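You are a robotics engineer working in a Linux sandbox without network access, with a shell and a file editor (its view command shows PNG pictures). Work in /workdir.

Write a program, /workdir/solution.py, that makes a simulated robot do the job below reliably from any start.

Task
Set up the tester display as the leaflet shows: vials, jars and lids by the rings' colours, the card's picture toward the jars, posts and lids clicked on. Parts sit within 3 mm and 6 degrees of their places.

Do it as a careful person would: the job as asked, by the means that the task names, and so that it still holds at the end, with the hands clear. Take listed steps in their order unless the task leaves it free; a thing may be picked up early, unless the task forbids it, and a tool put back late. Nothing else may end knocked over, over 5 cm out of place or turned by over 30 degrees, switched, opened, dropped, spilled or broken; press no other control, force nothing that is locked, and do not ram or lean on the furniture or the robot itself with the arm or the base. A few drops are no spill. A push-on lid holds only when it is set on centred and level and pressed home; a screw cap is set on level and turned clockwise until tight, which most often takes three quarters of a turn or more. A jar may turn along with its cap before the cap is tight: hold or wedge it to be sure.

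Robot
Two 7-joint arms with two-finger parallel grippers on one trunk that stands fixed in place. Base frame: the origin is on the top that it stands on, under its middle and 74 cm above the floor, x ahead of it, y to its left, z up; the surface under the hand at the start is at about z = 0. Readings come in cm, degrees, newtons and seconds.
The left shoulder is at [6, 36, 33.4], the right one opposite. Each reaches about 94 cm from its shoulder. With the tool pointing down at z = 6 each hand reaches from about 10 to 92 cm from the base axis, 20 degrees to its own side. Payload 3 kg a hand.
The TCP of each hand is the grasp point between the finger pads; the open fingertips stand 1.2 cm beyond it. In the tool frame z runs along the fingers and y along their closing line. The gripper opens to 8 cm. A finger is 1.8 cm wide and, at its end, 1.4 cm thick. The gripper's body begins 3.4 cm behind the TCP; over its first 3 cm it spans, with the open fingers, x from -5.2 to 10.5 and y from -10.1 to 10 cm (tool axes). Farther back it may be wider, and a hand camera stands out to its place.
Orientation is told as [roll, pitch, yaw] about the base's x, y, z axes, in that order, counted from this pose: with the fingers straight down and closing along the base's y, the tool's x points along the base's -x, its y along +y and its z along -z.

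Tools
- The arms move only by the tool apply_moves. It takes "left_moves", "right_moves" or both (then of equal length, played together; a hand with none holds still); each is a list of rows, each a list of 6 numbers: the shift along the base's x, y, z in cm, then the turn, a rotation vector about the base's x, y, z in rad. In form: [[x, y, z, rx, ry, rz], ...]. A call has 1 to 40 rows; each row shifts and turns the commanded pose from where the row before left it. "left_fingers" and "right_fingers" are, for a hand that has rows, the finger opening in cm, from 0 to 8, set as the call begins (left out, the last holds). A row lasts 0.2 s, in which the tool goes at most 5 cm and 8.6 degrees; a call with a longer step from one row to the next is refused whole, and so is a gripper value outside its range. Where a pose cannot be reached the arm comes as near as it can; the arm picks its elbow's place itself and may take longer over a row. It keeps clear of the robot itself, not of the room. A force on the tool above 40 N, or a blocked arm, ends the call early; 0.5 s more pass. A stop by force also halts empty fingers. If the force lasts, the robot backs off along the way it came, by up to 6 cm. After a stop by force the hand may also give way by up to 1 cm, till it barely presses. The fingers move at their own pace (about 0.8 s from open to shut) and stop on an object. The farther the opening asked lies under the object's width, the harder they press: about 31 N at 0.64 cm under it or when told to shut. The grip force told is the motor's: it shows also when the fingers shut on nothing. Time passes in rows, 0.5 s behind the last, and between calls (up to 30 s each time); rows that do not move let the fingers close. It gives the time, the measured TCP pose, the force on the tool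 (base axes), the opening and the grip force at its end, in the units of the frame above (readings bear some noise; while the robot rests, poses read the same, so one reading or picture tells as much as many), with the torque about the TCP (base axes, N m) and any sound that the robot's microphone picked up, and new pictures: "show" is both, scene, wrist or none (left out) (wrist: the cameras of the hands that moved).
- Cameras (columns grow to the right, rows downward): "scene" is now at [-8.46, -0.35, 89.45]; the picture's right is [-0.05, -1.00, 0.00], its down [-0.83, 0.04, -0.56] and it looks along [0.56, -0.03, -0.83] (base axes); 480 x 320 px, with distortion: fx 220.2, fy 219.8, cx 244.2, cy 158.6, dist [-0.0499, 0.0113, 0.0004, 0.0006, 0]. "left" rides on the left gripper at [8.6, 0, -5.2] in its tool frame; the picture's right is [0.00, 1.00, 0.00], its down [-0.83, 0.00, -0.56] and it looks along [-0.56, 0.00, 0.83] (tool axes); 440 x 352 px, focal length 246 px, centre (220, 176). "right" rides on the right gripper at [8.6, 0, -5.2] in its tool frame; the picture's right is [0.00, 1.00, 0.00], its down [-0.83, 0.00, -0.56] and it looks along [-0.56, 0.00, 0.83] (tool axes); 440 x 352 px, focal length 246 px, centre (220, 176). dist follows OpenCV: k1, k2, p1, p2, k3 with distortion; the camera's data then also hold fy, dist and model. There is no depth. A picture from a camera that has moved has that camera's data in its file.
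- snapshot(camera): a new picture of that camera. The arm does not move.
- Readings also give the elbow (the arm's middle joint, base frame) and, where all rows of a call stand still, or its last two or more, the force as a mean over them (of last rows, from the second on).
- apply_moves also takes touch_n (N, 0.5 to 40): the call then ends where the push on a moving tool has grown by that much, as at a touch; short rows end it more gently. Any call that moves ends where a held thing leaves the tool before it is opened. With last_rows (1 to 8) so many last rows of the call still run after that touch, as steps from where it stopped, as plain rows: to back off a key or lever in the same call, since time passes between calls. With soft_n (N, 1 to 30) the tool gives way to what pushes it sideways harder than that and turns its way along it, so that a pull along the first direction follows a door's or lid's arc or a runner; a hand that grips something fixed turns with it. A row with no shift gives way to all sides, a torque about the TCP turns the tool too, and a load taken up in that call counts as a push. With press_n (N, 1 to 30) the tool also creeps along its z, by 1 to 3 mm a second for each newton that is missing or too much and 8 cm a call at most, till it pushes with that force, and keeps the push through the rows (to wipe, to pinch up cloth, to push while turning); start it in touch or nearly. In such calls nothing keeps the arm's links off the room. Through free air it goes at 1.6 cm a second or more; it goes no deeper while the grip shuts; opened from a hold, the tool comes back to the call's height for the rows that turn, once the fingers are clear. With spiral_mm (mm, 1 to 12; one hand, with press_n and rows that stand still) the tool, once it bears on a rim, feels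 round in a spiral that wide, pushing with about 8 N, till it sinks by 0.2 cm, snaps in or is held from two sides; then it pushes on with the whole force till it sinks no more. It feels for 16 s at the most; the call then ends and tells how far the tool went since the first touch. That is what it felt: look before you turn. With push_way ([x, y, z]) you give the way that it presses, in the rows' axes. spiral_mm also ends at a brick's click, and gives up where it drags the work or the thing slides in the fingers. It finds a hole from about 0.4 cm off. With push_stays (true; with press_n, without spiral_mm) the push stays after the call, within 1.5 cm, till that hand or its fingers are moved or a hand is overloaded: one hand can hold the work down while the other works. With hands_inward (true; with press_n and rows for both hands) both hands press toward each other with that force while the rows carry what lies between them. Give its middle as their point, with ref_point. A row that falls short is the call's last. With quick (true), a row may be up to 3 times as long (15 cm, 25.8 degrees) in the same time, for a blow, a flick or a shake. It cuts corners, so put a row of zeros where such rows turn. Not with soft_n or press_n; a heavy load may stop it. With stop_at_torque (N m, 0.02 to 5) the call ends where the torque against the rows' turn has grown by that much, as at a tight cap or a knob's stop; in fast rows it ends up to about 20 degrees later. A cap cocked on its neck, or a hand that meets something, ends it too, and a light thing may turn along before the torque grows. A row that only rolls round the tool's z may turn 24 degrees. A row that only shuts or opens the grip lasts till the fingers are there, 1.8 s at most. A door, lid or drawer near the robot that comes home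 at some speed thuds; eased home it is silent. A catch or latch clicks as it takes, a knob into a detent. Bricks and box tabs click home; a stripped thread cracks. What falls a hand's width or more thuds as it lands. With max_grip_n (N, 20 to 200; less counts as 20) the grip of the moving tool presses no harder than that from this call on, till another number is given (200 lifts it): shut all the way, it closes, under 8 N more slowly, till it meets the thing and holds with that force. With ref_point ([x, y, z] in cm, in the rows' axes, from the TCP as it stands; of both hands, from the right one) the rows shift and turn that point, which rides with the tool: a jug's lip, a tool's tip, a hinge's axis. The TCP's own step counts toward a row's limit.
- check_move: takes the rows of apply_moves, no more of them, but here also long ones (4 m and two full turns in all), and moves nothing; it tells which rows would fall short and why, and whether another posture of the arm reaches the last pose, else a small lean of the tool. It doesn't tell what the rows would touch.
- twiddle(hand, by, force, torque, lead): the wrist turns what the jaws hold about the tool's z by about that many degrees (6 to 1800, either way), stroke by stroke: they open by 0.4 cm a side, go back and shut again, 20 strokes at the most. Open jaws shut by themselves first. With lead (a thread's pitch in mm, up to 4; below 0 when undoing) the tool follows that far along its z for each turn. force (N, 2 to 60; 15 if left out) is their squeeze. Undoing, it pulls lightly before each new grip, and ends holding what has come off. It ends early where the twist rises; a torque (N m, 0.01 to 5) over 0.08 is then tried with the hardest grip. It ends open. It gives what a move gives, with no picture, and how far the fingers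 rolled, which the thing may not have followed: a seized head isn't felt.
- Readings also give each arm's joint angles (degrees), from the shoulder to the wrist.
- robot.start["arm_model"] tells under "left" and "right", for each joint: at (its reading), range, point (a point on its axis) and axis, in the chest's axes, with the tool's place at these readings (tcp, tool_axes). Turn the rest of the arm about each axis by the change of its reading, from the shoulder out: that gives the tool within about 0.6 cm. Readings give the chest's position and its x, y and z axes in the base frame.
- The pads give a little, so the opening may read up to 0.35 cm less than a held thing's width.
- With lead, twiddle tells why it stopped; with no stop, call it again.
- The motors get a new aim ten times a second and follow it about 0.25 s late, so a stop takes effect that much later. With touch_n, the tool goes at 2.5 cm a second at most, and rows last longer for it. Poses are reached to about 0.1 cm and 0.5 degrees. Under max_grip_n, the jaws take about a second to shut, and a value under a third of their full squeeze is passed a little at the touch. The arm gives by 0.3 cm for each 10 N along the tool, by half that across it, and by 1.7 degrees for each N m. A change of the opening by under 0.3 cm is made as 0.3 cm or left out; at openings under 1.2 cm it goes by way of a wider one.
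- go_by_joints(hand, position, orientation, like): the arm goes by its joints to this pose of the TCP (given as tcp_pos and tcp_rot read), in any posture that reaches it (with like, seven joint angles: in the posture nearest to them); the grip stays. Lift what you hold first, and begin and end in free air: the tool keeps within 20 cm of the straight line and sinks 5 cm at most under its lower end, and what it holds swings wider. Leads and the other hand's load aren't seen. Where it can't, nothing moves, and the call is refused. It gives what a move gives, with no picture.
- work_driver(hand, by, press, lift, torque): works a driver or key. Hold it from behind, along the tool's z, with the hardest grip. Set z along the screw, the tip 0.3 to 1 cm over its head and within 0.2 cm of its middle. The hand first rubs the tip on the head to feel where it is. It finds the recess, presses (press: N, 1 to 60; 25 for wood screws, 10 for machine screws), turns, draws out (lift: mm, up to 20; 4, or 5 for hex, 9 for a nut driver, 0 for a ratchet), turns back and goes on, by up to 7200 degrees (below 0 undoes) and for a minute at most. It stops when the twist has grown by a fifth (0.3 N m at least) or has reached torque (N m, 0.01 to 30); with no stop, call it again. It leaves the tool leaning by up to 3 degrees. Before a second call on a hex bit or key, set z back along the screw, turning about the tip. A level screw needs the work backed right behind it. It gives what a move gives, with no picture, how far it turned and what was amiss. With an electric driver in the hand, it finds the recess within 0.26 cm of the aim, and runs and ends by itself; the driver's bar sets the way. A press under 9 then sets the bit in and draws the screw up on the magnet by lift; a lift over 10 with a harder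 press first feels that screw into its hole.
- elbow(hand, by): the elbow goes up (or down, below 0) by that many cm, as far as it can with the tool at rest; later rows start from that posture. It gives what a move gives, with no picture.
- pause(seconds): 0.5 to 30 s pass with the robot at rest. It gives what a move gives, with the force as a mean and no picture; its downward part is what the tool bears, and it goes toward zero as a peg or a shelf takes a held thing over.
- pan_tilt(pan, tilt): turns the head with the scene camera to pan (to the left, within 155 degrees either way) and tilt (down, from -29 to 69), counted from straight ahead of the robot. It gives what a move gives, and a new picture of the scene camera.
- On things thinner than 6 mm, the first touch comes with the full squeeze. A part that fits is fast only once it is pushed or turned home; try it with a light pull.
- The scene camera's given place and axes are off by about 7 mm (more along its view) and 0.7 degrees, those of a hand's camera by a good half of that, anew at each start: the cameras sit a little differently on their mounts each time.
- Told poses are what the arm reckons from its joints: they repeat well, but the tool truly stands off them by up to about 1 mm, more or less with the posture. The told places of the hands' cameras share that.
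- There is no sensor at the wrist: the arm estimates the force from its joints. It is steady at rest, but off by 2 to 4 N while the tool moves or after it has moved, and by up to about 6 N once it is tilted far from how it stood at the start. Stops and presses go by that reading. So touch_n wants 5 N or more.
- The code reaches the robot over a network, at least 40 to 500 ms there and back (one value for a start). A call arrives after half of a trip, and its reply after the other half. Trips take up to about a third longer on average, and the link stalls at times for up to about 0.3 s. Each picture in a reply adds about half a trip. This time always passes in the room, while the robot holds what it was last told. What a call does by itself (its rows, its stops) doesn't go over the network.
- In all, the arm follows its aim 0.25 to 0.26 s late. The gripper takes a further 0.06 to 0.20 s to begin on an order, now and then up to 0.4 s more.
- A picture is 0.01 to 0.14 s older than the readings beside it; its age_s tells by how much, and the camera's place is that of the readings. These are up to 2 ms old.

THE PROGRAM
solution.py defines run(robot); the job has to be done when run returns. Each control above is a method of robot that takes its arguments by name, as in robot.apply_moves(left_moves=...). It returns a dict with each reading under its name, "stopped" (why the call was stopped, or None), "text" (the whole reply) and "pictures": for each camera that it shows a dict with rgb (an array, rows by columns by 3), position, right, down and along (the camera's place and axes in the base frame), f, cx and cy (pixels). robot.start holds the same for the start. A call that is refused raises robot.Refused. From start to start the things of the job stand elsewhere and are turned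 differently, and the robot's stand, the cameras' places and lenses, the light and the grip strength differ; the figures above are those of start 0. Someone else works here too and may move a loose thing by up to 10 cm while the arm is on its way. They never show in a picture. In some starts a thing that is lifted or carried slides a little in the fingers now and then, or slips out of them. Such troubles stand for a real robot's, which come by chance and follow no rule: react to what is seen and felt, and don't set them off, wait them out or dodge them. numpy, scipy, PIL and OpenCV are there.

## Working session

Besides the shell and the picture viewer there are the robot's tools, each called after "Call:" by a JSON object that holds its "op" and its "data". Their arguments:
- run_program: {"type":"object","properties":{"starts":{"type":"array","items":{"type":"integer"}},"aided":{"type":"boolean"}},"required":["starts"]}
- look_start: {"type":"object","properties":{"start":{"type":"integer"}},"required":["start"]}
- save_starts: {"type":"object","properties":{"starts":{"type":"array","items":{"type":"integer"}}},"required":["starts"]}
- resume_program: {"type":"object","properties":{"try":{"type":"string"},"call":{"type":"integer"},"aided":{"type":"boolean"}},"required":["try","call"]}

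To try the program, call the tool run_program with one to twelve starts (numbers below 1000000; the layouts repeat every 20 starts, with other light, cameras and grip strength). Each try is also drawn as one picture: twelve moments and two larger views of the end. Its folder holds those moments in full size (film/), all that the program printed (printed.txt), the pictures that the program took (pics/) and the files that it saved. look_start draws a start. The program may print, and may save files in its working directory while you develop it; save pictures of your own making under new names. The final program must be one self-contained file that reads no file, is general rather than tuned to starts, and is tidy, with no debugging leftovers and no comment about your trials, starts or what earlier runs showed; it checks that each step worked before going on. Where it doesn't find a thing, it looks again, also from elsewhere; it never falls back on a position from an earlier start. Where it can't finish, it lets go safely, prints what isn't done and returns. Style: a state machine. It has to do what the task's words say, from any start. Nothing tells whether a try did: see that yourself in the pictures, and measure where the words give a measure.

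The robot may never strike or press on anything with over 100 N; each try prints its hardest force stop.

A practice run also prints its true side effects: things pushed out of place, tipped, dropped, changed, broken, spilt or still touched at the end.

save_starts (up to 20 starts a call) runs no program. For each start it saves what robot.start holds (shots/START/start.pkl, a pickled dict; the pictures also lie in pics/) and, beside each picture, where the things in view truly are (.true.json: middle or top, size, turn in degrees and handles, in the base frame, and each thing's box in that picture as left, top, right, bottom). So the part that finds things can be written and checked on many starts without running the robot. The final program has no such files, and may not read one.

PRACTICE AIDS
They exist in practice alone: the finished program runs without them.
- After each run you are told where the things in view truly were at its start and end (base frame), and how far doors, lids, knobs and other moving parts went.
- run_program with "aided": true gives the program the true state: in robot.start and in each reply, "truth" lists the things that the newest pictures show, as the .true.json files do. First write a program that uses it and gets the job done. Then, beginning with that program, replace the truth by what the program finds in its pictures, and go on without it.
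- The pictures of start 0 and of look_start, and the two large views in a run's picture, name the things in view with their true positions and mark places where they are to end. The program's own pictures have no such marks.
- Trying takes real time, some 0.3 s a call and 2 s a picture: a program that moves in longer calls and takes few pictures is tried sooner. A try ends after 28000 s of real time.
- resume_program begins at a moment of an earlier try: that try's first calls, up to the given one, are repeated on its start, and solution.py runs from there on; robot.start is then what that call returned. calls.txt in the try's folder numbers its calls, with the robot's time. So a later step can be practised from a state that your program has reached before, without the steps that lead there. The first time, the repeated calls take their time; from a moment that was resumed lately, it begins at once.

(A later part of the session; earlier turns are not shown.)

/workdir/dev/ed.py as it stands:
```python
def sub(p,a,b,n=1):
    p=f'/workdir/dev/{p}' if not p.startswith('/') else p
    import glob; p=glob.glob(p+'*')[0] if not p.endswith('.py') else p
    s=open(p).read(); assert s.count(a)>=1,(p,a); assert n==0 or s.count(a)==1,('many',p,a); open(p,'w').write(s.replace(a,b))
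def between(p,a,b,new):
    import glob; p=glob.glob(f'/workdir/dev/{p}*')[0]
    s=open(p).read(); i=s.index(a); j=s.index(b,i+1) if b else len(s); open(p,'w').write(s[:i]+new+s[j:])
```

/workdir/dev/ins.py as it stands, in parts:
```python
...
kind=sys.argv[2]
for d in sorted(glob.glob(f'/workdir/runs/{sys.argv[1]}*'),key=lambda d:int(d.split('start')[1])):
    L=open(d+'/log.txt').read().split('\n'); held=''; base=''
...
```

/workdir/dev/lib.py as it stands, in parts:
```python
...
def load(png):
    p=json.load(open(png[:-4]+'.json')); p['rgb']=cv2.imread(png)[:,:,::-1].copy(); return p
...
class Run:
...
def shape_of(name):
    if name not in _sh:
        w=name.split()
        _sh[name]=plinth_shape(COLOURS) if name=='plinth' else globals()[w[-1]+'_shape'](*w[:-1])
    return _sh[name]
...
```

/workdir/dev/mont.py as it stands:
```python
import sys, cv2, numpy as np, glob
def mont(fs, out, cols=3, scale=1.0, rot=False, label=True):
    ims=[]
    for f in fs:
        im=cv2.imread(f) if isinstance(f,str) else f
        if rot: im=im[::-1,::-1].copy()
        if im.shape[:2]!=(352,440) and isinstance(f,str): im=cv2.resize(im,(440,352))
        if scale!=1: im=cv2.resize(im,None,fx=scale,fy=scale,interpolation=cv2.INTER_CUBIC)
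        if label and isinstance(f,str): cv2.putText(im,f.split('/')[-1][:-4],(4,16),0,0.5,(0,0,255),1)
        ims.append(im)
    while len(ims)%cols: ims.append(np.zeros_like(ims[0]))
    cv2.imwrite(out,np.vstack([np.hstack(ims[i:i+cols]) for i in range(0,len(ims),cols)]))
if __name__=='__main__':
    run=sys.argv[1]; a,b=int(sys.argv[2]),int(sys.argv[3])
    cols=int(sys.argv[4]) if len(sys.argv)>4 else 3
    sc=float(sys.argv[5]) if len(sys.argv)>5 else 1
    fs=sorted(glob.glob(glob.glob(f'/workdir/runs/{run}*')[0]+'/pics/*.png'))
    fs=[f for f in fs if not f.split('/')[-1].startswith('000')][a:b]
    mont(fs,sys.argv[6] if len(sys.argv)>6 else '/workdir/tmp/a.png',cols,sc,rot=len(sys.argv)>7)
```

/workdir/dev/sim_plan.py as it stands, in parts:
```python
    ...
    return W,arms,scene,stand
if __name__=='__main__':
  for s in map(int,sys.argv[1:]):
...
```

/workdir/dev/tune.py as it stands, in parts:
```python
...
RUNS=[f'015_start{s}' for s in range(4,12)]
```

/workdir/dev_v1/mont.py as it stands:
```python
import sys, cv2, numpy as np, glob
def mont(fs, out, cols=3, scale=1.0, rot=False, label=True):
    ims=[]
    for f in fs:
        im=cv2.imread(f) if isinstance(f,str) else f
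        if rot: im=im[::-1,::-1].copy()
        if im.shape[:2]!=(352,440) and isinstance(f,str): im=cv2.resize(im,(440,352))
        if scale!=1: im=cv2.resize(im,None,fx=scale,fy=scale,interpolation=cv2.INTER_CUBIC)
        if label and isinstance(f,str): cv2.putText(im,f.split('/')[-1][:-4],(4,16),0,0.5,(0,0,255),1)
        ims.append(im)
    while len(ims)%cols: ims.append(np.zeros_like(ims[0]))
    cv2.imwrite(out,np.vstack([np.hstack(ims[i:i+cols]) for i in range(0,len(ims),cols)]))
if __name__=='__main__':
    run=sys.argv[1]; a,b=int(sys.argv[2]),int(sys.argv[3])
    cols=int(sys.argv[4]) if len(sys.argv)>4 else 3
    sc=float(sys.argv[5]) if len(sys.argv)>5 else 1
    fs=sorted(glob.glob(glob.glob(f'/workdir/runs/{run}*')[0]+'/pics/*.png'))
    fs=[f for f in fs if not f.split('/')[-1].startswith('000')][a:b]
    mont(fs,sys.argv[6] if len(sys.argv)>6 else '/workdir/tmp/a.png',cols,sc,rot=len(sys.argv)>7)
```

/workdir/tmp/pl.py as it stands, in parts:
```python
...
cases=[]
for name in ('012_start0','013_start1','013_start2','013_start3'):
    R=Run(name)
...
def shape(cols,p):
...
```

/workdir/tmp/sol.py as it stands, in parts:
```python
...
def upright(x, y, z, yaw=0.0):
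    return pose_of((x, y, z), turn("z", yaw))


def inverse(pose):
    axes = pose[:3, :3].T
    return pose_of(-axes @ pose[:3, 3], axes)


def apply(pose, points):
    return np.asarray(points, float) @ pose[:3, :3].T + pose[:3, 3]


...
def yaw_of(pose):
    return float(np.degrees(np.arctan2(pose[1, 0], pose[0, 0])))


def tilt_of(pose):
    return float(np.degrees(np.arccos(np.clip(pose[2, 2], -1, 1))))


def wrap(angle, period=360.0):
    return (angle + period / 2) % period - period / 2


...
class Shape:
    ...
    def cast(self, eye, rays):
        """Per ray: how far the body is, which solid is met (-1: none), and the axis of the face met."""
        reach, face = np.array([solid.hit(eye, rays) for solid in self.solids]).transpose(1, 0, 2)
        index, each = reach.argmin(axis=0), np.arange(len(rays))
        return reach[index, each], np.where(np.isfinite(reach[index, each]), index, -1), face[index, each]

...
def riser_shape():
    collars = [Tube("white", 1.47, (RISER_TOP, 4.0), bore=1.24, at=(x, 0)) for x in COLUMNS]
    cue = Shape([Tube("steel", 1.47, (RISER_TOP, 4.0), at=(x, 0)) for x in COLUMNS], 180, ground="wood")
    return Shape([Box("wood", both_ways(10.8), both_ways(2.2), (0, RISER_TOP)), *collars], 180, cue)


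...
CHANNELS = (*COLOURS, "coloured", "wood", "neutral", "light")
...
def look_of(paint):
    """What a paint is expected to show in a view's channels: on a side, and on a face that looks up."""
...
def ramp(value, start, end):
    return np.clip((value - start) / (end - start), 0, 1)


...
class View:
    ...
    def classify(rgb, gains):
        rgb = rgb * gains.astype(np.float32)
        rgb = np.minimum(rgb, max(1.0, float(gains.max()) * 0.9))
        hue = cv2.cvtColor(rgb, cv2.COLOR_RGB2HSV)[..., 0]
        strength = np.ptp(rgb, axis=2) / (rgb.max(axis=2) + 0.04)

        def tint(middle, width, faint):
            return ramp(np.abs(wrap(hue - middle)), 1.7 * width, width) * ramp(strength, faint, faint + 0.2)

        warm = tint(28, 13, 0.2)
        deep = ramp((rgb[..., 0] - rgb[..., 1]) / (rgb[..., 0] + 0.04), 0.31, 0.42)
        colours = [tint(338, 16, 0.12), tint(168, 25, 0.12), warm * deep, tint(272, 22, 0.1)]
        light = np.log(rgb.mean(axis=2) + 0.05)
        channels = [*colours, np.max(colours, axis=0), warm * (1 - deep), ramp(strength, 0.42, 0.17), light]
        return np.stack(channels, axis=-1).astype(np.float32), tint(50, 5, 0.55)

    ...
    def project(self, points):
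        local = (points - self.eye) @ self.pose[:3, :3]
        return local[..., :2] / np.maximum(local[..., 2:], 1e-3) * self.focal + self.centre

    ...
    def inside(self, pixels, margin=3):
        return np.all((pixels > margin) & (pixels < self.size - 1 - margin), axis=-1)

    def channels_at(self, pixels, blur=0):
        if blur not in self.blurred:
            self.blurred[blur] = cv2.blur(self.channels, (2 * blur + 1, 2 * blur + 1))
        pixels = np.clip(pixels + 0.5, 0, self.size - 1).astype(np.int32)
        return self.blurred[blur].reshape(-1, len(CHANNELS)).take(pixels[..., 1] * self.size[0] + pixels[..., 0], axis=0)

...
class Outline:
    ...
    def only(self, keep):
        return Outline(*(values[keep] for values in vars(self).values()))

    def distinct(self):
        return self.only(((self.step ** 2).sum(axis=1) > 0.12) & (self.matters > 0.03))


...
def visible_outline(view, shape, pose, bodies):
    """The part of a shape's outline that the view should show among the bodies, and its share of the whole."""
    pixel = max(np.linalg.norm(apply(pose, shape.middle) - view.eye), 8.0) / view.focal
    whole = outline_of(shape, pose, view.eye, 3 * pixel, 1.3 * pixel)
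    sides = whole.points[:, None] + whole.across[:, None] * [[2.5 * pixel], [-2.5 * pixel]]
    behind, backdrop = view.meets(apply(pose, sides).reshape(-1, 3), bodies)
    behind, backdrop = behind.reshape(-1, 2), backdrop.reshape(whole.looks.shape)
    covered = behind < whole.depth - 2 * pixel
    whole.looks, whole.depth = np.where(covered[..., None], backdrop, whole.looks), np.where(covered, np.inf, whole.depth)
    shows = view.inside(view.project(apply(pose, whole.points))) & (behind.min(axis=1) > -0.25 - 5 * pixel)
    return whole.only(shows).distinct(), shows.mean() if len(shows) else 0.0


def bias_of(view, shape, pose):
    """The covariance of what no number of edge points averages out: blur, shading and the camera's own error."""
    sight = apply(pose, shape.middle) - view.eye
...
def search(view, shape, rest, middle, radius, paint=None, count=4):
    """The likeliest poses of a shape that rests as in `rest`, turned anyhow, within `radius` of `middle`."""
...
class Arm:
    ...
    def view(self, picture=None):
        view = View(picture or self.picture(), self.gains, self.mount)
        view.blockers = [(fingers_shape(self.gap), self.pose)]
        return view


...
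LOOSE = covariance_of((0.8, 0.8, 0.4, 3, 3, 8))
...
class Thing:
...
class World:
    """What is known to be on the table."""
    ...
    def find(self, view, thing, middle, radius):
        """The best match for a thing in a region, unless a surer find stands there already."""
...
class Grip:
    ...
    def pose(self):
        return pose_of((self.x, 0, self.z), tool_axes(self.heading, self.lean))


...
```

View /workdir/tmp/a.png

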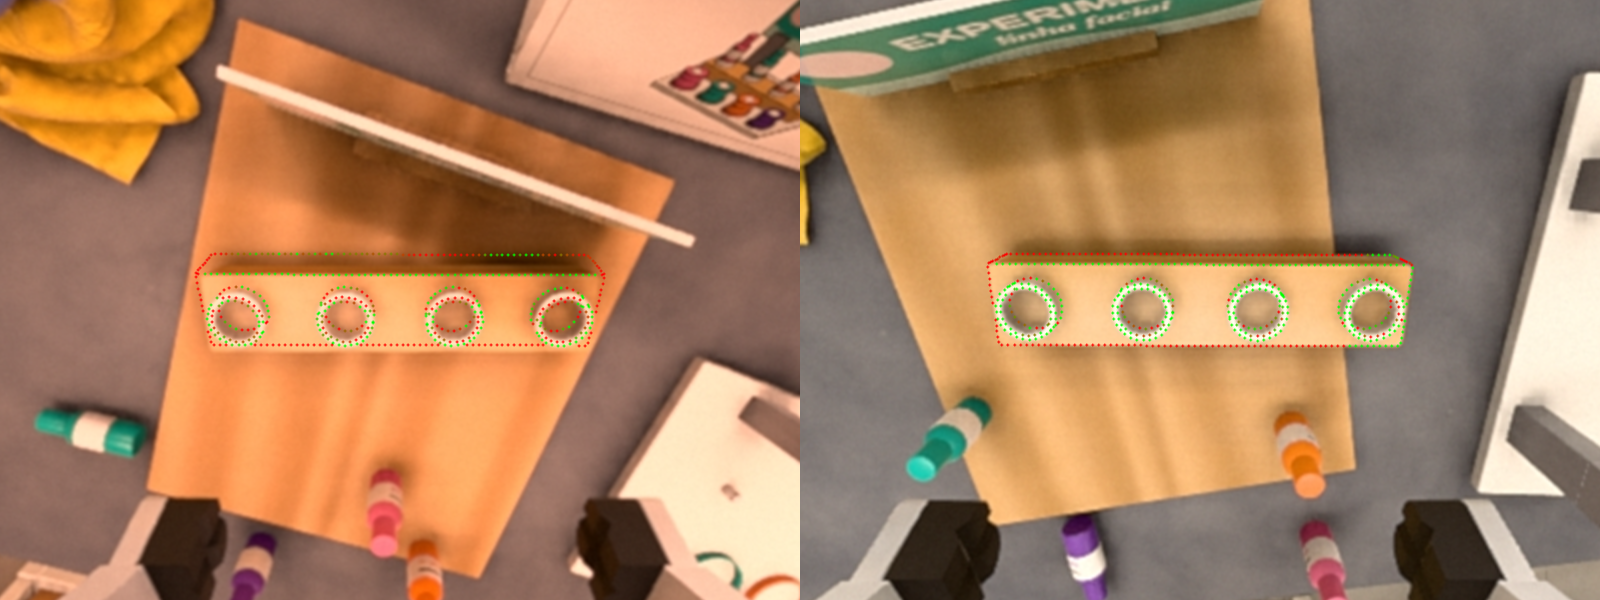

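```bash
cd /workdir/dev && cat > t_riser.py <<'EOF'
from lib import *
import sol
from tune import RUNS
def views_of(runs,name,kindname):
    out=[]
    for d in runs:
        R=Run(d); s=int(d.split('start')[1])
        T=[t for f in glob.glob(f'/workdir/shots/{s%20}/pics/*.true.json') for t in json.load(open(f))['things'] if kindname in t['name']][0]
        stop=min([r['n'] for r in R.rec if r['thing']==name and r['kind']=='held']+[r['n'] for r in R.rec if r['thing']=='card' and r['state']=='size_up']+[999])
        seen=set()
        for r in R.rec:
            if r['n']<stop and r['n'] not in seen and r['state'] not in ('align',):
                seen.add(r['n']); v=R.view(r); c=np.array(T['centre'])
                if v.inside(v.project(c),20) and np.linalg.norm(c-v.eye)<48: out.append((s,r['n'],v,T,r))
    return out
def ev(V,shape,loose=LOOSE,verbose=True):
    res=[]
    for s,n,v,T,r in V:
        W=World([(shape_of(a),p) for a,p in r['others'] if a not in('riser','plinth')]); th=Thing('riser',shape); W.parts=[th]
        m=W.find(v,th,np.array(T['centre'])+[3,2,0],12)
        d=apply(m.pose,shape.middle)-T['centre']
        res.append(m.score)
        if verbose: print(s,n,r['state'],f"dist{np.linalg.norm(v.eye-T['centre']):.0f} q{m.quality:.2f} v{m.in_view:.2f} s{m.score:.2f}",d if m.score else '',f"dy{wrap(yaw_of(m.pose)-T['yaw'],180):.1f} t{tilt_of(m.pose):.1f}/{T['tilt']}" if m.score else '')
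    return np.array(res)
if __name__=='__main__':
    V=views_of(RUNS+['013_start1','013_start2','013_start3'],'riser','riser'); print(len(V))
    sol.SURE=.3
    ev(V,riser_shape())
EOF
time python3 t_riser.py
```

```text
24
4 12 find_parts dist38 q0.89 v1.00 s0.89 [-0.19  0.15 -0.11] dy0.4 t0.7/0
5 12 find_parts dist43 q0.70 v1.00 s0.70 [-0.29 -0.04  0.2 ] dy-0.5 t6.4/5
5 23 size_up dist27 q0.71 v1.00 s0.71 [-0.03 -0.08  0.12] dy-0.0 t4.2/5
5 24 approach dist20 q0.83 v0.90 s0.83 [-0.   -0.05  0.11] dy-0.0 t5.5/5
5 25 approach dist13 q0.00 v0.00 s0.00  
6 12 find_parts dist38 q0.92 v1.00 s0.92 [ 0.06 -0.05  0.06] dy0.2 t0.4/0
6 15 find_parts dist41 q0.70 v1.00 s0.70 [ 0.02 -0.02  0.16] dy0.1 t1.2/0
7 12 find_parts dist37 q0.78 v1.00 s0.78 [ 0.07 -0.02  0.05] dy-0.3 t0.6/0
8 12 find_parts dist39 q0.80 v1.00 s0.80 [-0.17  0.12 -0.07] dy-0.8 t0.7/0
8 17 verify dist46 q0.00 v0.00 s0.00  
9 12 find_parts dist38 q0.80 v1.00 s0.80 [-0.02 -0.01  0.12] dy-0.7 t0.6/0
9 13 find_parts dist41 q0.00 v0.00 s0.00  
9 19 verify dist37 q0.75 v0.69 s0.62 [-0.06  0.03  0.11] dy-0.4 t0.3/0
10 12 find_parts dist38 q0.76 v1.00 s0.76 [ 0.05 -0.01  0.01] dy0.5 t0.6/0
10 14 find_parts dist40 q0.74 v1.00 s0.74 [ 0.1   0.04 -0.01] dy0.8 t0.8/0
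10 22 verify dist41 q0.74 v0.91 s0.74 [-0.11 -0.04  0.11] dy0.6 t0.1/0
11 12 find_parts dist39 q0.92 v1.00 s0.92 [-0.05  0.2  -0.32] dy0.3 t2.7/0
11 13 find_parts dist42 q0.62 v0.94 s0.62 [-0.46 -0.03  0.25] dy0.5 t15.1/0
1 12 find_parts dist38 q0.84 v1.00 s0.84 [ 0.02  0.   -0.06] dy0.6 t0.7/0
1 13 find_parts dist44 q0.85 v0.89 s0.84 [ 0.05 -0.    0.02] dy0.6 t1.0/0
2 12 find_parts dist38 q0.74 v1.00 s0.74 [-0.11  0.11  0.1 ] dy-0.0 t0.6/0
2 13 find_parts dist38 q0.72 v1.00 s0.72 [-0.07  0.07 -0.01] dy0.0 t1.3/0
2 23 verify dist37 q0.74 v0.73 s0.64 [-0.05 -0.02  0.1 ] dy-0.1 t0.7/0
3 12 find_parts dist36 q0.88 v1.00 s0.88 [ 0.15 -0.04  0.12] dy-0.3 t0.5/0
real	0m10.230s
user	0m9.755s
sys	0m0.388s
```

```bash
cd /workdir/dev && sed -i "s/r\['thing'\]=='card' and r\['state'\]=='size_up'\]/r['thing']=='card' and r['target']]/; s/if r\['n'\]<stop and r\['n'\] not in seen and r\['state'\] not in ('align',):/if r['n']<stop and r['n'] not in seen and r['state'] in ('find_parts','size_up','approach'):/" t_riser.py && cat > /tmp/t1.py <<'EOF'
from t_riser import *
V=views_of(RUNS+['013_start1','013_start2','013_start3'],'riser','riser'); print(len(V))
V=[x for x in V if not (x[0]==9 and x[1]>33)]
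sol.SURE=.3
a=ev(V,riser_shape(),verbose=False)
old=sol.looks_along
def looks_along(shape, pose, eye, rays):
    reach, index, face = shape.cast(apply(inverse(pose), eye), rays @ pose[:3, :3])
    upward = np.abs(pose[2, :3]).argmax()
    lit = (face == (upward if shape.symmetry or upward == 2 else 0)) | (index < 0)
    looks = np.array([look_of(solid.paint) for solid in shape.solids] + [look_of(shape.ground)])
    return reach, looks[index, lit.astype(int)]
sol.looks_along=looks_along
s=riser_shape(); s.ground='wood'
b=ev(V,s)
print(a.round(2)); print(b.round(2))
EOF
cp /tmp/t1.py t1.py; time python3 t1.py
```

```text
62
4 12 find_parts dist38 q0.84 v1.00 s0.84 [-0.21  0.16 -0.11] dy0.3 t0.8/0
4 23 size_up dist27 q0.71 v1.00 s0.71 [-0.18  0.06  0.07] dy0.5 t1.8/0
4 24 find_parts dist35 q0.92 v1.00 s0.92 [-0.22  0.05  0.08] dy0.5 t1.4/0
4 25 size_up dist27 q0.71 v1.00 s0.71 [-0.2   0.02  0.08] dy0.5 t1.7/0
4 26 approach dist19 q0.75 v0.88 s0.74 [-0.14 -0.    0.1 ] dy0.5 t0.5/0
4 27 approach dist13 q0.00 v0.00 s0.00  
5 12 find_parts dist43 q0.63 v1.00 s0.63 [-0.39 -0.07  0.3 ] dy-0.5 t7.6/5
5 23 size_up dist27 q0.55 v1.00 s0.55 [-1.04 -5.8   0.2 ] dy-0.0 t3.7/5
5 24 approach dist20 q0.78 v0.93 s0.78 [-0.02 -0.04  0.11] dy-0.0 t6.0/5
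5 25 approach dist13 q0.00 v0.00 s0.00  
6 12 find_parts dist38 q0.94 v1.00 s0.94 [ 0.06 -0.05  0.07] dy0.2 t0.2/0
6 15 find_parts dist41 q0.85 v1.00 s0.85 [ 0.02 -0.02  0.17] dy0.1 t1.1/0
6 25 size_up dist28 q0.78 v1.00 s0.78 [ 0.09 -0.06  0.07] dy0.1 t1.2/0
6 26 approach dist20 q0.79 v1.00 s0.79 [ 0.14 -0.05  0.11] dy0.2 t0.3/0
6 27 approach dist14 q0.82 v0.84 s0.78 [ 0.03 -0.06 -0.  ] dy0.3 t0.2/0
7 12 find_parts dist37 q0.80 v1.00 s0.80 [ 0.1   0.   -0.01] dy-0.4 t2.1/0
7 23 size_up dist27 q0.80 v1.00 s0.80 [ 0.09 -0.02  0.07] dy-0.3 t1.4/0
7 24 approach dist20 q0.85 v1.00 s0.85 [ 0.19 -0.03  0.14] dy-0.3 t1.5/0
7 25 approach dist14 q0.81 v0.84 s0.77 [ 0.13 -0.07  0.09] dy-0.4 t0.1/0
8 12 find_parts dist39 q0.80 v1.00 s0.80 [-0.14  0.14 -0.11] dy-0.8 t1.4/0
8 23 size_up dist27 q0.81 v1.00 s0.81 [-0.19 -0.06  0.12] dy-0.7 t2.4/0
8 24 approach dist20 q0.82 v1.00 s0.82 [-0.13 -0.14  0.06] dy-0.8 t0.1/0
8 25 approach dist13 q0.00 v0.00 s0.00  
9 12 find_parts dist38 q0.87 v1.00 s0.87 [-0.01  0.    0.08] dy-0.8 t1.1/0
9 13 find_parts dist41 q0.00 v0.00 s0.00  
9 24 size_up dist28 q0.00 v0.00 s0.00  
9 25 find_parts dist36 q0.00 v0.00 s0.00  
9 28 find_parts dist40 q0.00 v0.00 s0.00  
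9 30 find_parts dist39 q0.00 v0.00 s0.00  
9 32 find_parts dist45 q0.72 v0.79 s0.65 [ 0.13 -0.05  0.3 ] dy-0.5 t1.8/0
10 12 find_parts dist38 q0.81 v1.00 s0.81 [ 0.06  0.   -0.03] dy0.5 t1.2/0
10 14 find_parts dist40 q0.86 v1.00 s0.86 [ 0.1   0.04 -0.  ] dy0.8 t0.8/0
10 23 size_up dist27 q0.81 v1.00 s0.81 [ 0.02 -0.04  0.06] dy0.8 t2.4/0
10 24 approach dist20 q0.82 v1.00 s0.82 [ 0.15 -0.05  0.09] dy0.6 t0.6/0
10 25 approach dist14 q0.81 v0.79 s0.74 [ 0.15 -0.06  0.12] dy0.6 t0.4/0
11 12 find_parts dist39 q0.77 v1.00 s0.77 [ 0.13  0.11 -0.04] dy0.4 t2.1/0
11 13 find_parts dist42 q0.75 v0.95 s0.75 [-0.03  0.01  0.23] dy0.6 t2.9/0
11 25 size_up dist28 q0.76 v1.00 s0.76 [0.07 0.01 0.12] dy0.6 t0.7/0
11 26 find_parts dist36 q0.69 v1.00 s0.69 [-0.17  0.06  0.11] dy0.8 t9.6/0
11 27 size_up dist28 q0.76 v1.00 s0.76 [0.06 0.02 0.1 ] dy0.6 t1.3/0
11 28 find_parts dist36 q0.73 v1.00 s0.73 [0.03 0.09 0.03] dy0.8 t2.6/0
11 29 size_up dist27 q0.74 v1.00 s0.74 [ 0.1 -0.   0.1] dy0.7 t1.0/0
11 30 approach dist20 q0.70 v1.00 s0.70 [0.06 0.05 0.12] dy0.6 t0.3/0
11 31 approach dist13 q0.53 v0.81 s0.49 [0.   0.08 0.06] dy0.1 t0.7/0
1 12 find_parts dist38 q0.93 v1.00 s0.93 [ 0.05  0.   -0.01] dy0.6 t0.4/0
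1 13 find_parts dist44 q0.95 v0.89 s0.94 [ 0.03 -0.03  0.07] dy0.5 t1.1/0
1 25 size_up dist28 q0.80 v1.00 s0.80 [ 0.01 -0.09  0.09] dy0.4 t1.7/0
1 26 approach dist20 q0.85 v0.95 s0.85 [ 0.06 -0.06  0.09] dy0.5 t0.1/0
1 27 approach dist14 q0.54 v0.87 s0.53 [-3.17  4.96  0.02] dy0.5 t0.5/0
2 12 find_parts dist38 q0.91 v1.00 s0.91 [-0.18  0.11  0.11] dy-0.1 t1.4/0
2 13 find_parts dist38 q0.78 v1.00 s0.78 [-0.1   0.09 -0.06] dy0.0 t2.5/0
2 24 size_up dist28 q0.77 v1.00 s0.77 [-0.08  0.1   0.05] dy0.1 t1.6/0
2 25 approach dist20 q0.78 v1.00 s0.78 [-0.04  0.07  0.12] dy0.1 t0.9/0
2 26 approach dist14 q0.86 v0.84 s0.82 [-0.03  0.09  0.11] dy0.1 t0.2/0
3 12 find_parts dist36 q0.91 v1.00 s0.91 [0.1  0.07 0.13] dy-0.3 t2.9/0
3 22 size_up dist26 q0.82 v1.00 s0.82 [ 0.13 -0.02  0.12] dy-0.2 t0.4/0
3 23 approach dist18 q0.82 v0.89 s0.81 [ 0.12 -0.02  0.12] dy-0.3 t0.3/0
3 24 approach dist12 q0.71 v0.62 s0.55 [-5.27 -2.07  0.09] dy-0.3 t0.1/0
[0.89 0.6  0.81 0.61 0.6  0.   0.7  0.71 0.83 0.   0.92 0.7  0.64 0.66 0.   0.78 0.7  0.77 0.69 0.8  0.75 0.59 0.   0.8  0.   0.   0.   0.   0.   0.57 0.76 0.74 0.71 0.68 0.   0.92 0.62 0.64 0.61
 0.59 0.59 0.64 0.66 0.62 0.84 0.84 0.7  0.81 0.   0.74 0.72 0.65 0.64 0.73 0.88 0.78 0.8  0.  ]
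[0.84 0.71 0.92 0.71 0.74 0.   0.63 0.55 0.78 0.   0.94 0.85 0.78 0.79 0.78 0.8  0.8  0.85 0.77 0.8  0.81 0.82 0.   0.87 0.   0.   0.   0.   0.   0.65 0.81 0.86 0.81 0.82 0.74 0.77 0.75 0.76 0.69
 0.76 0.73 0.74 0.7  0.49 0.93 0.94 0.8  0.85 0.53 0.91 0.78 0.77 0.78 0.82 0.91 0.82 0.81 0.55]
real	0m43.470s
user	0m42.753s
sys	0m0.788s
```

```bash
cd /workdir/dev && cat > t1.py <<'EOF'
from t_riser import *
V=views_of(['015_start9','015_start5'],'riser','riser')
rows=[]
for s,n,v,T,r in V:
    if (s,n) in ((9,24),(9,25),(5,23)):
        print(r['gains'])
        rgb=np.clip(np.sqrt(v.linear)*r['gains']*255,0,255).astype(np.uint8)[:,:,::-1]
        c=v.channels
        g=lambda a: cv2.cvtColor((np.clip(a,0,1)*255).astype(np.uint8),cv2.COLOR_GRAY2BGR)
        rows.append(np.hstack([rgb,g(c[...,2]),g(c[...,5]),g(c[...,6])]))
        print([ps(p) for p in search(v,riser_shape(),upright(0,0,.3),np.array(T['centre'])+[3,2,0],12)],T['centre'],T['yaw'])
cv2.imwrite('/workdir/tmp/a.png',np.vstack(rows))
EOF
python3 t1.py
```

```text
[1.   1.35 1.54]
['(44.76,-20.15,0.30) y110.0 t0.0', '(44.76,-26.32,0.30) y95.0 t0.0', '(53.00,-20.15,0.30) y15.0 t0.0', '(45.79,-24.27,0.30) y110.0 t0.0'] [44.5, -22.5, 2.6] -71.0
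[1.   1.35 1.54]
['(44.76,-20.15,0.30) y105.0 t0.0', '(54.03,-20.15,0.30) y20.0 t0.0', '(45.79,-26.32,0.30) y100.0 t0.0', '(35.50,-19.12,0.30) y95.0 t0.0'] [44.5, -22.5, 2.6] -71.0
[1.   1.02 1.1 ]
['(65.76,-16.34,0.30) y80.0 t0.0', '(65.76,-23.54,0.30) y15.0 t0.0', '(63.71,-21.48,0.30) y75.0 t0.0', '(62.68,-19.42,0.30) y10.0 t0.0'] [65.5, -15.6, 2.4] -100.0
```

View /workdir/tmp/a.png

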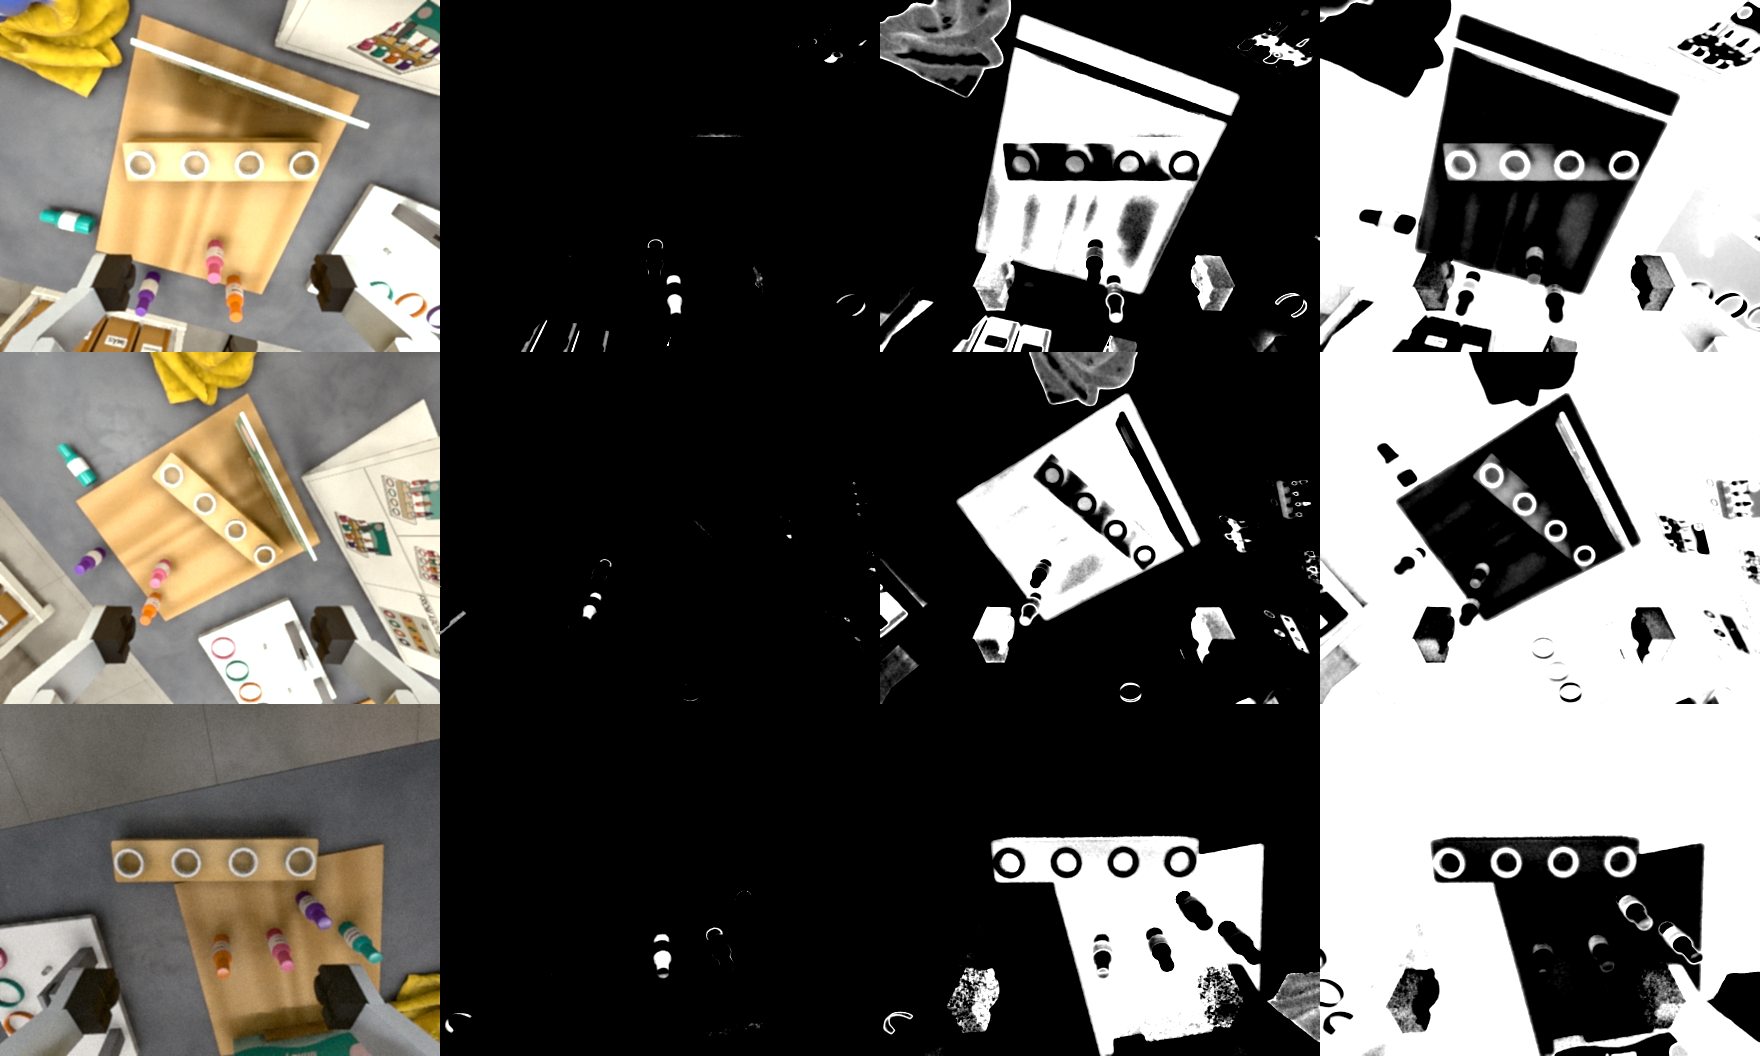

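```bash
cd /workdir/dev && python3 - <<'EOF'
from ed import *
sub('p3','''        rgb = rgb * gains.astype(np.float32)
        rgb = np.minimum(rgb, max(1.0, float(gains.max()) * 0.9))
''','''        burnt, rgb = ramp(rgb, 0.92, 0.98), rgb * gains.astype(np.float32)
        likely = rgb.max(axis=2, keepdims=True).repeat(3, axis=2)       # what an over-exposed channel would show
        likely[..., 0] = np.maximum(likely[..., 0], 1.7 * rgb[..., 1] - 0.7 * rgb[..., 2])
        rgb = rgb + burnt * (likely - rgb)
''')
sub('p3','''    shows = view.inside(view.project(apply(pose, whole.points))) & (behind.min(axis=1) > -0.25 - 5 * pixel)
    return whole.only(shows).distinct(), shows.mean() if len(shows) else 0.0
''','''    shows = view.inside(view.project(apply(pose, whole.points))) & (behind.min(axis=1) > -0.25 - 5 * pixel)
    wood = CHANNELS.index("wood")
    on_board = np.isinf(whole.depth) & (view.channels_at(view.project(apply(pose, sides)))[..., wood] > 0.5)
    blends_in = (on_board & (whole.looks[:, ::-1, wood] == 1)).any(axis=1)
    return whole.only(shows & ~blends_in).distinct(), shows.mean() if len(shows) else 0.0
''')
EOF
cat > t1.py <<'EOF'
from t_riser import *
V=views_of(RUNS+['013_start1','013_start2','013_start3'],'riser','riser'); print(len(V))
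V=[x for x in V if not (x[0]==9 and x[1]>33)]
sol.SURE=.3
b=ev(V,riser_shape())
EOF
time python3 t1.py
```

```text
62
4 12 find_parts dist38 q0.88 v1.00 s0.88 [-0.22  0.14 -0.09] dy0.4 t0.6/0
4 23 size_up dist27 q0.81 v1.00 s0.81 [-0.15  0.06  0.06] dy0.4 t0.8/0
4 24 find_parts dist35 q0.93 v1.00 s0.93 [-0.19  0.04  0.09] dy0.5 t0.5/0
4 25 size_up dist27 q0.83 v1.00 s0.83 [-0.17  0.01  0.07] dy0.5 t0.7/0
4 26 approach dist19 q0.77 v0.62 s0.59 [-1.02 -5.73  0.09] dy0.5 t1.2/0
4 27 approach dist13 q0.00 v0.00 s0.00  
5 12 find_parts dist43 q0.82 v1.00 s0.82 [-0.28 -0.04  0.2 ] dy-0.5 t6.3/5
5 23 size_up dist27 q0.71 v1.00 s0.71 [-0.03 -0.08  0.12] dy0.0 t4.0/5
5 24 approach dist20 q0.82 v0.90 s0.82 [-0.   -0.05  0.12] dy-0.0 t5.6/5
5 25 approach dist13 q0.00 v0.00 s0.00  
6 12 find_parts dist38 q0.92 v1.00 s0.92 [ 0.06 -0.05  0.07] dy0.2 t0.4/0
6 15 find_parts dist41 q0.94 v1.00 s0.94 [-0.02 -0.02  0.17] dy0.1 t2.3/0
6 25 size_up dist28 q0.90 v1.00 s0.90 [ 0.09 -0.06  0.07] dy0.1 t1.1/0
6 26 approach dist20 q0.86 v1.00 s0.86 [ 0.14 -0.05  0.11] dy0.2 t0.2/0
6 27 approach dist14 q0.00 v0.00 s0.00  
7 12 find_parts dist37 q0.91 v1.00 s0.91 [ 0.1  -0.02  0.05] dy-0.3 t1.4/0
7 23 size_up dist27 q0.91 v1.00 s0.91 [ 0.1  -0.02  0.08] dy-0.3 t1.0/0
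7 24 approach dist20 q0.92 v1.00 s0.92 [ 0.16 -0.03  0.13] dy-0.4 t0.7/0
7 25 approach dist14 q0.71 v0.81 s0.66 [ 0.08 -0.04  0.03] dy-0.9 t0.7/0
8 12 find_parts dist39 q0.93 v1.00 s0.93 [-0.16  0.13 -0.09] dy-0.8 t0.8/0
8 23 size_up dist27 q0.91 v1.00 s0.91 [-0.13 -0.07  0.11] dy-0.8 t0.6/0
8 24 approach dist20 q0.86 v0.79 s0.78 [-1.62 -5.75  0.04] dy-0.7 t0.2/0
8 25 approach dist13 q0.00 v0.00 s0.00  
9 12 find_parts dist38 q0.86 v1.00 s0.86 [-0.01  0.    0.09] dy-0.7 t1.1/0
9 13 find_parts dist41 q0.83 v1.00 s0.83 [-0.16 -0.15  0.23] dy-0.9 t4.1/0
9 24 size_up dist28 q0.74 v1.00 s0.74 [-0.12 -0.08  0.14] dy-0.8 t3.4/0
9 25 find_parts dist36 q0.86 v1.00 s0.86 [-0.05 -0.09  0.2 ] dy-0.6 t1.1/0
9 28 find_parts dist40 q0.74 v1.00 s0.74 [0.07 0.05 0.18] dy-0.9 t3.7/0
9 30 find_parts dist39 q0.77 v1.00 s0.77 [-0.16 -0.17  0.25] dy-1.0 t2.7/0
9 32 find_parts dist45 q0.83 v0.81 s0.77 [ 0.16 -0.07  0.33] dy-0.5 t2.0/0
10 12 find_parts dist38 q0.92 v1.00 s0.92 [ 0.05 -0.   -0.01] dy0.5 t0.8/0
10 14 find_parts dist40 q0.95 v1.00 s0.95 [0.04 0.04 0.02] dy0.7 t2.1/0
10 23 size_up dist27 q0.93 v1.00 s0.93 [ 0.03 -0.04  0.06] dy0.8 t2.2/0
10 24 approach dist20 q0.92 v1.00 s0.92 [ 0.14 -0.05  0.09] dy0.6 t0.3/0
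10 25 approach dist14 q0.00 v0.00 s0.00  
11 12 find_parts dist39 q0.90 v1.00 s0.90 [-0.01  0.12 -0.1 ] dy0.4 t1.7/0
11 13 find_parts dist42 q0.89 v0.94 s0.89 [0.01 0.   0.24] dy0.4 t1.6/0
11 25 size_up dist28 q0.87 v1.00 s0.87 [0.08 0.01 0.11] dy0.6 t0.3/0
11 26 find_parts dist36 q0.90 v1.00 s0.90 [0.15 0.06 0.16] dy0.8 t1.6/0
11 27 size_up dist28 q0.87 v1.00 s0.87 [0.08 0.02 0.1 ] dy0.6 t1.0/0
11 28 find_parts dist36 q0.90 v1.00 s0.90 [0.13 0.06 0.16] dy0.8 t0.9/0
11 29 size_up dist27 q0.86 v1.00 s0.86 [ 0.12 -0.    0.09] dy0.6 t0.4/0
11 30 approach dist20 q0.79 v1.00 s0.79 [0.05 0.05 0.12] dy0.6 t0.1/0
11 31 approach dist13 q0.67 v0.79 s0.61 [0.05 0.05 0.11] dy0.5 t0.1/0
1 12 find_parts dist38 q0.94 v1.00 s0.94 [ 0.03 -0.   -0.01] dy0.6 t0.3/0
1 13 find_parts dist44 q0.96 v0.90 s0.96 [-0.01 -0.06  0.09] dy0.5 t2.2/0
1 25 size_up dist28 q0.91 v1.00 s0.91 [ 0.02 -0.09  0.09] dy0.4 t1.3/0
1 26 approach dist20 q0.79 v0.93 s0.79 [-0.04  0.05 -0.13] dy0.4 t1.1/0
1 27 approach dist14 q0.00 v0.00 s0.00  
2 12 find_parts dist38 q0.90 v1.00 s0.90 [-0.12  0.11  0.11] dy-0.0 t0.4/0
2 13 find_parts dist38 q0.92 v1.00 s0.92 [-0.1   0.08 -0.03] dy0.0 t2.1/0
2 24 size_up dist28 q0.90 v1.00 s0.90 [-0.07  0.1   0.05] dy0.1 t1.3/0
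2 25 approach dist20 q0.86 v1.00 s0.86 [-0.06  0.07  0.12] dy0.1 t0.3/0
2 26 approach dist14 q0.55 v0.82 s0.51 [-0.06  0.1   0.07] dy0.0 t0.2/0
3 12 find_parts dist36 q0.92 v1.00 s0.92 [ 0.13 -0.    0.13] dy-0.2 t0.7/0
3 22 size_up dist26 q0.88 v1.00 s0.88 [ 0.13 -0.01  0.12] dy-0.2 t0.1/0
3 23 approach dist18 q0.83 v0.86 s0.80 [ 0.12 -0.02  0.12] dy-0.3 t0.4/0
3 24 approach dist12 q0.00 v0.00 s0.00  
real	0m25.515s
user	0m24.831s
sys	0m0.895s
```

```bash
cd /workdir/dev && cat > moved.py <<'EOF'
from lib import *
import sys
for d in sorted(glob.glob(f'/workdir/runs/{sys.argv[1]}*'),key=lambda d:int(d.split('start')[1])):
    R=Run(d); last={}; s=int(d.split('start')[1])
    T=[t for f in glob.glob(f'/workdir/shots/{s%20}/pics/*.true.json') for t in json.load(open(f))['things']]
    out=[]
    for r in R.rec:
        if r['q']>.7 and r['kind']!='held' and r['state'] in('find_parts','approach','size_up') or r['thing']=='plinth' and r['q']>.7:
            c=apply(r['pose'],shape_of(r['thing']).middle); key=r['thing'].replace('card','header')
            tt=[t for t in T if all(w in t['name'] for w in key.split())]
            if not tt: continue
            dd=min(np.linalg.norm(c[:2]-np.array(t['centre'][:2])) for t in tt)
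            if dd>1.0 and (r['thing'] not in last or np.linalg.norm(last[r['thing']]-c)>1): out.append(f"{r['thing']} n{r['n']} {r['state']} {dd:.1f}cm q{r['q']:.2f} t{tilt_of(r['pose']):.0f}"); last[r['thing']]=c
    print(d.split('/')[-1],out)
EOF
python3 moved.py 01[2-5]; grep -l "left the tool" ../runs/01*/log.txt; grep -h "left the tool" ../runs/01[2-5]*/log.txt | cut -c1-260
```

```text
012_start0 ['riser n68 find_parts 7.7cm q0.85 t0', 'card n92 find_parts 45.6cm q0.89 t5', 'card n122 find_parts 46.7cm q0.97 t7', 'card n135 find_parts 46.9cm q0.81 t12']
013_start1 ['card n33 approach 2.8cm q1.00 t8']
013_start2 []
014_start3 []
013_start3 []
015_start4 []
015_start5 []
015_start6 []
015_start7 []
015_start8 []
015_start9 []
015_start10 []
015_start11 ['teal lid n84 approach 4.2cm q0.85 t2', 'teal lid n85 approach 9.1cm q0.87 t2']
../runs/015_start11/log.txt
../runs/015_start7/log.txt
[280   467s r 450]     apply l 6  [52.06, 14.83, 6.12] [0.1, -7.8, -91.5] F [2.2, -1.5, 0.5] g 0.0 J [21, 23, 4, 136, 18, 19, -84] ez 59.39 STOP stopped in row 1 (left hand): the held thing left the tool; the commanded pose is now the measured one 
[280   467s r 450] !! TROUBLE carry orange jar the left hand was stopped: stopped in row 1 (left hand): the held thing left the tool; the commanded pose is now the measured one
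[227   417s r 405]     apply r 8 {'touch_n': 7.0} [55.61, -0.31, 11.8] [0.2, -6.7, -59.9] F [-0.5, 0.3, 0.0] g 0.0 J [25, 29, 12, 113, -19, 41, 111] ez 57.2 STOP stopped in row 6 (right hand): the held thing left the tool; the commanded pose is now the measure
```

```bash
cd /workdir/dev && grep -n "pic 83" -A32 ../runs/015_start11/log.txt | grep -v "held\|jar" | cut -c1-150 | tail -24; grep -n "left the tool" -B7 -A14 ../runs/015_start11/log.txt | cut -c1-150; python3 mont.py 015_start11 82 86 4 1
```

```text
779-[387   628s r 618]   plan teal lid (42.17,15.93,0.79) y-12.0 t1.8 ('left', (0, 1.5, 3.76, 0.0, 8, 0.0), -117, -119, np.float64(1.82)) 0.4s
780-[388   629s r 619]     apply l 1  [38.09, 15.53, 5.36] [0.1, -8.0, -147.2] F [1.6, -0.6, 0.3] g 5.11 J [32, 12, 2, 155, 25, 17, -137] ez 62.47  
781-[389   631s r 620]     apply l 4  [42.19, 15.88, 5.35] [-0.1, -8.2, -117.1] F [0.6, -1.4, 0.9] g 5.11 J [32, 15, -1, 150, 32, 16, -117] ez 61.68  
782-[390   632s r 621]     apply l 1 {'left_fingers': 5.06} [42.18, 15.9, 4.38] [0.0, -8.2, -117.3] F [-0.2, -2.5, -0.2] g 5.11 J [31, 17, 1, 150, 34,
783-[391   632s r 621]     pic 85 left
784-[391   632s r 621]   match 85 teal lid q0.00 v1.00 (42.49,15.71,0.81) y-12.0 t1.8 d [ 0.32 -0.22  0.02]
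785-[391   632s r 621]   find 85 teal lid q0.87 v1.00 (47.07,16.46,0.83) y-1.4 t1.7
786-[391   632s r 622]   plan teal lid (47.07,16.46,0.83) y-12.0 t1.7 ('left', (0, 1.5, 3.76, 0.0, 8, 0.0), -102, -119, np.float64(1.77)) 0.4s
787-[392   633s r 623]     apply l 1  [42.16, 15.9, 5.41] [-0.1, -8.2, -117.3] F [0.4, -1.0, 0.3] g 5.11 J [32, 15, 0, 151, 32, 16, -117] ez 61.7  
788-[393   635s r 623]     apply l 2  [47.12, 16.45, 5.38] [-0.3, -8.2, -102.1] F [1.5, -1.7, -0.7] g 5.11 J [32, 19, -4, 144, 32, 18, -105] ez 60.6  
789-[394   636s r 624]     apply l 1 {'left_fingers': 5.06} [47.09, 16.43, 4.42] [-0.2, -8.2, -102.1] F [0.3, -0.8, 0.6] g 5.11 J [31, 21, -3, 143, 34
790-[395   636s r 625]     pic 86 left
791-[395   636s r 625]   match 86 teal lid q0.89 v1.00 (47.10,16.47,0.82) y-12.2 t1.7 d [ 0.02  0.01 -0.01]
792-[395   636s r 625] == grasp teal lid 
793-[396   638s r 626]     apply l 5 {'touch_n': 9} [47.09, 16.41, 2.33] [-0.2, -8.2, -102.2] F [1.8, 0.0, 0.9] g 5.11 J [31, 25, -2, 142, 38, 14, -11
794-[397   639s r 628]     apply l 1 {'left_fingers': 0.0} [47.1, 16.41, 2.32] [-0.2, -8.2, -102.1] F [1.7, 0.0, 0.8] g 3.67 J [31, 25, -2, 142, 38, 1
795-[398   641s r 629]     apply l 4  [47.1, 16.43, 5.33] [-0.2, -8.2, -102.2] F [0.4, -1.5, -0.8] g 3.67 J [33, 19, -5, 144, 34, 18, -106] ez 60.49  
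796-[398   641s r 629] == carry teal lid 
797-[399   642s r 631]     apply l 1  [47.06, 16.49, 8.2] [-0.2, -8.2, -102.2] F [-0.6, 0.0, -0.3] g 3.67 J [35, 14, -8, 145, 29, 21, -102] ez 61.99  
798-[400   644s r 633]     apply l 8  [57.49, -3.58, 8.22] [-0.1, -8.1, -118.6] F [0.8, 0.1, -1.3] g 3.67 J [41, 37, -5, 104, 18, 39, -96] ez 53.69  
799-[401   645s r 634]     apply l 1  [57.52, -3.58, 7.21] [0.0, -8.1, -118.5] F [-0.1, -1.8, 0.0] g 3.67 J [41, 38, -5, 104, 18, 38, -96] ez 53.2  
800-[401   645s r 634] == align teal lid 
801-[402   645s r 635]     pic 87 left
803-[402   645s r 635]   match 87 plinth q0.96 v0.42 (52.24,-6.88,0.15) y150.9 t0.3 d [-0.08  0.07 -0.01]
541-[276   462s r 446]     pic 60 left
542-[276   462s r 446]   match 60 orange jar q0.88 v1.00 (52.04,15.41,0.67) y1.9 t1.0 d [-0.01 -0.03 -0.09]
543-[276   462s r 446] == grasp orange jar 
544-[277   464s r 447]     apply l 7 {'touch_n': 9} [52.11, 15.42, 3.09] [0.1, -7.9, -90.0] F [1.1, -1.6, -0.5] g 5.0 J [20, 27, 5, 136, 20, 15, -85] 
545-[278   465s r 448]     apply l 1 {'left_fingers': 0.0} [52.01, 15.43, 3.11] [0.2, -7.9, -90.0] F [1.1, -1.2, -0.5] g 3.67 J [20, 27, 5, 136, 20, 1
546-[279   467s r 450]     apply l 3  [52.01, 15.44, 6.14] [0.2, -7.9, -90.1] F [-0.5, -1.5, -0.3] g 3.81 J [20, 22, 4, 137, 18, 18, -84] ez 59.52  
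547-[279   467s r 450] == carry orange jar 
548:[280   467s r 450]     apply l 6  [52.06, 14.83, 6.12] [0.1, -7.8, -91.5] F [2.2, -1.5, 0.5] g 0.0 J [21, 23, 4, 136, 18, 19, -84] ez 59.39 STOP s
549:[280   467s r 450] !! TROUBLE carry orange jar the left hand was stopped: stopped in row 1 (left hand): the held thing left the tool; the commande
550-[280   467s r 450] == recover orange jar h2.31 off [-0.34 15.39]
551-[281   468s r 451]     apply l 1  [52.04, 14.81, 6.11] [0.2, -7.9, -91.5] F [0.9, -1.4, 0.1] g 0.0 J [21, 23, 4, 137, 18, 18, -84] ez 59.39  
552-[282   469s r 452]     apply l 1 {'left_fingers': 4.34} [52.03, 14.82, 6.1] [0.2, -7.9, -91.5] F [0.9, -1.5, 0.1] g 4.3 J [21, 23, 4, 137, 18, 18,
553-[283   473s r 454]     apply l 14  [52.04, 14.8, 34.01] [0.2, -7.9, -91.5] F [1.4, -1.6, -1.3] g 4.3 J [20, -9, 2, 128, 9, 58, -74] ez 65.91  
554-[283   473s r 454] == choose_part orange jar 
555-[283   473s r 454] == find_parts pink jar 
556-[284   474s r 455]     go_by l 0  [52.57, 15.68, 34.04] [0.0, 18.0, -119.9] F [-0.4, -1.0, 0.3] g 4.3 J [29, -7, 0, 126, -20, 62, -81] ez 65.8  
557-[285   475s r 455]     apply l 2 {'left_fingers': 8.0} [52.56, 15.72, 29.82] [0.0, 18.1, -119.9] F [1.1, -0.1, 0.3] g 7.98 J [28, -4, 0, 130, -22,
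558-[286   475s r 456]     pic 61 left
559-[286   475s r 456]   match 61 pink jar q0.95 v1.00 (64.87,20.13,0.79) y-1.2 t2.7 d [-0.17 -0.04  0.57]
560-[286   475s r 456]   find 61 orange jar q0.91 v1.00 (52.16,15.53,1.75) y-91.6 t1.1
561-[286   475s r 456] == choose_part pink jar 
562-[286   475s r 456]   plan pink jar (65.04,20.16,0.22) y-8.8 t1.3 ('left', (0, 2.35, 3.74, 0.0, 8, 0.0), -69, -119, np.float64(2.27)) 0.7s
563-[286   475s r 457]   plan teal jar (59.09,22.63,0.78) y-11.3 t0.6 ('left', (0, 2.35, 3.74, 0.0, 8, 0.0), -71, -119, np.float64(2.23)) 0.7s
```

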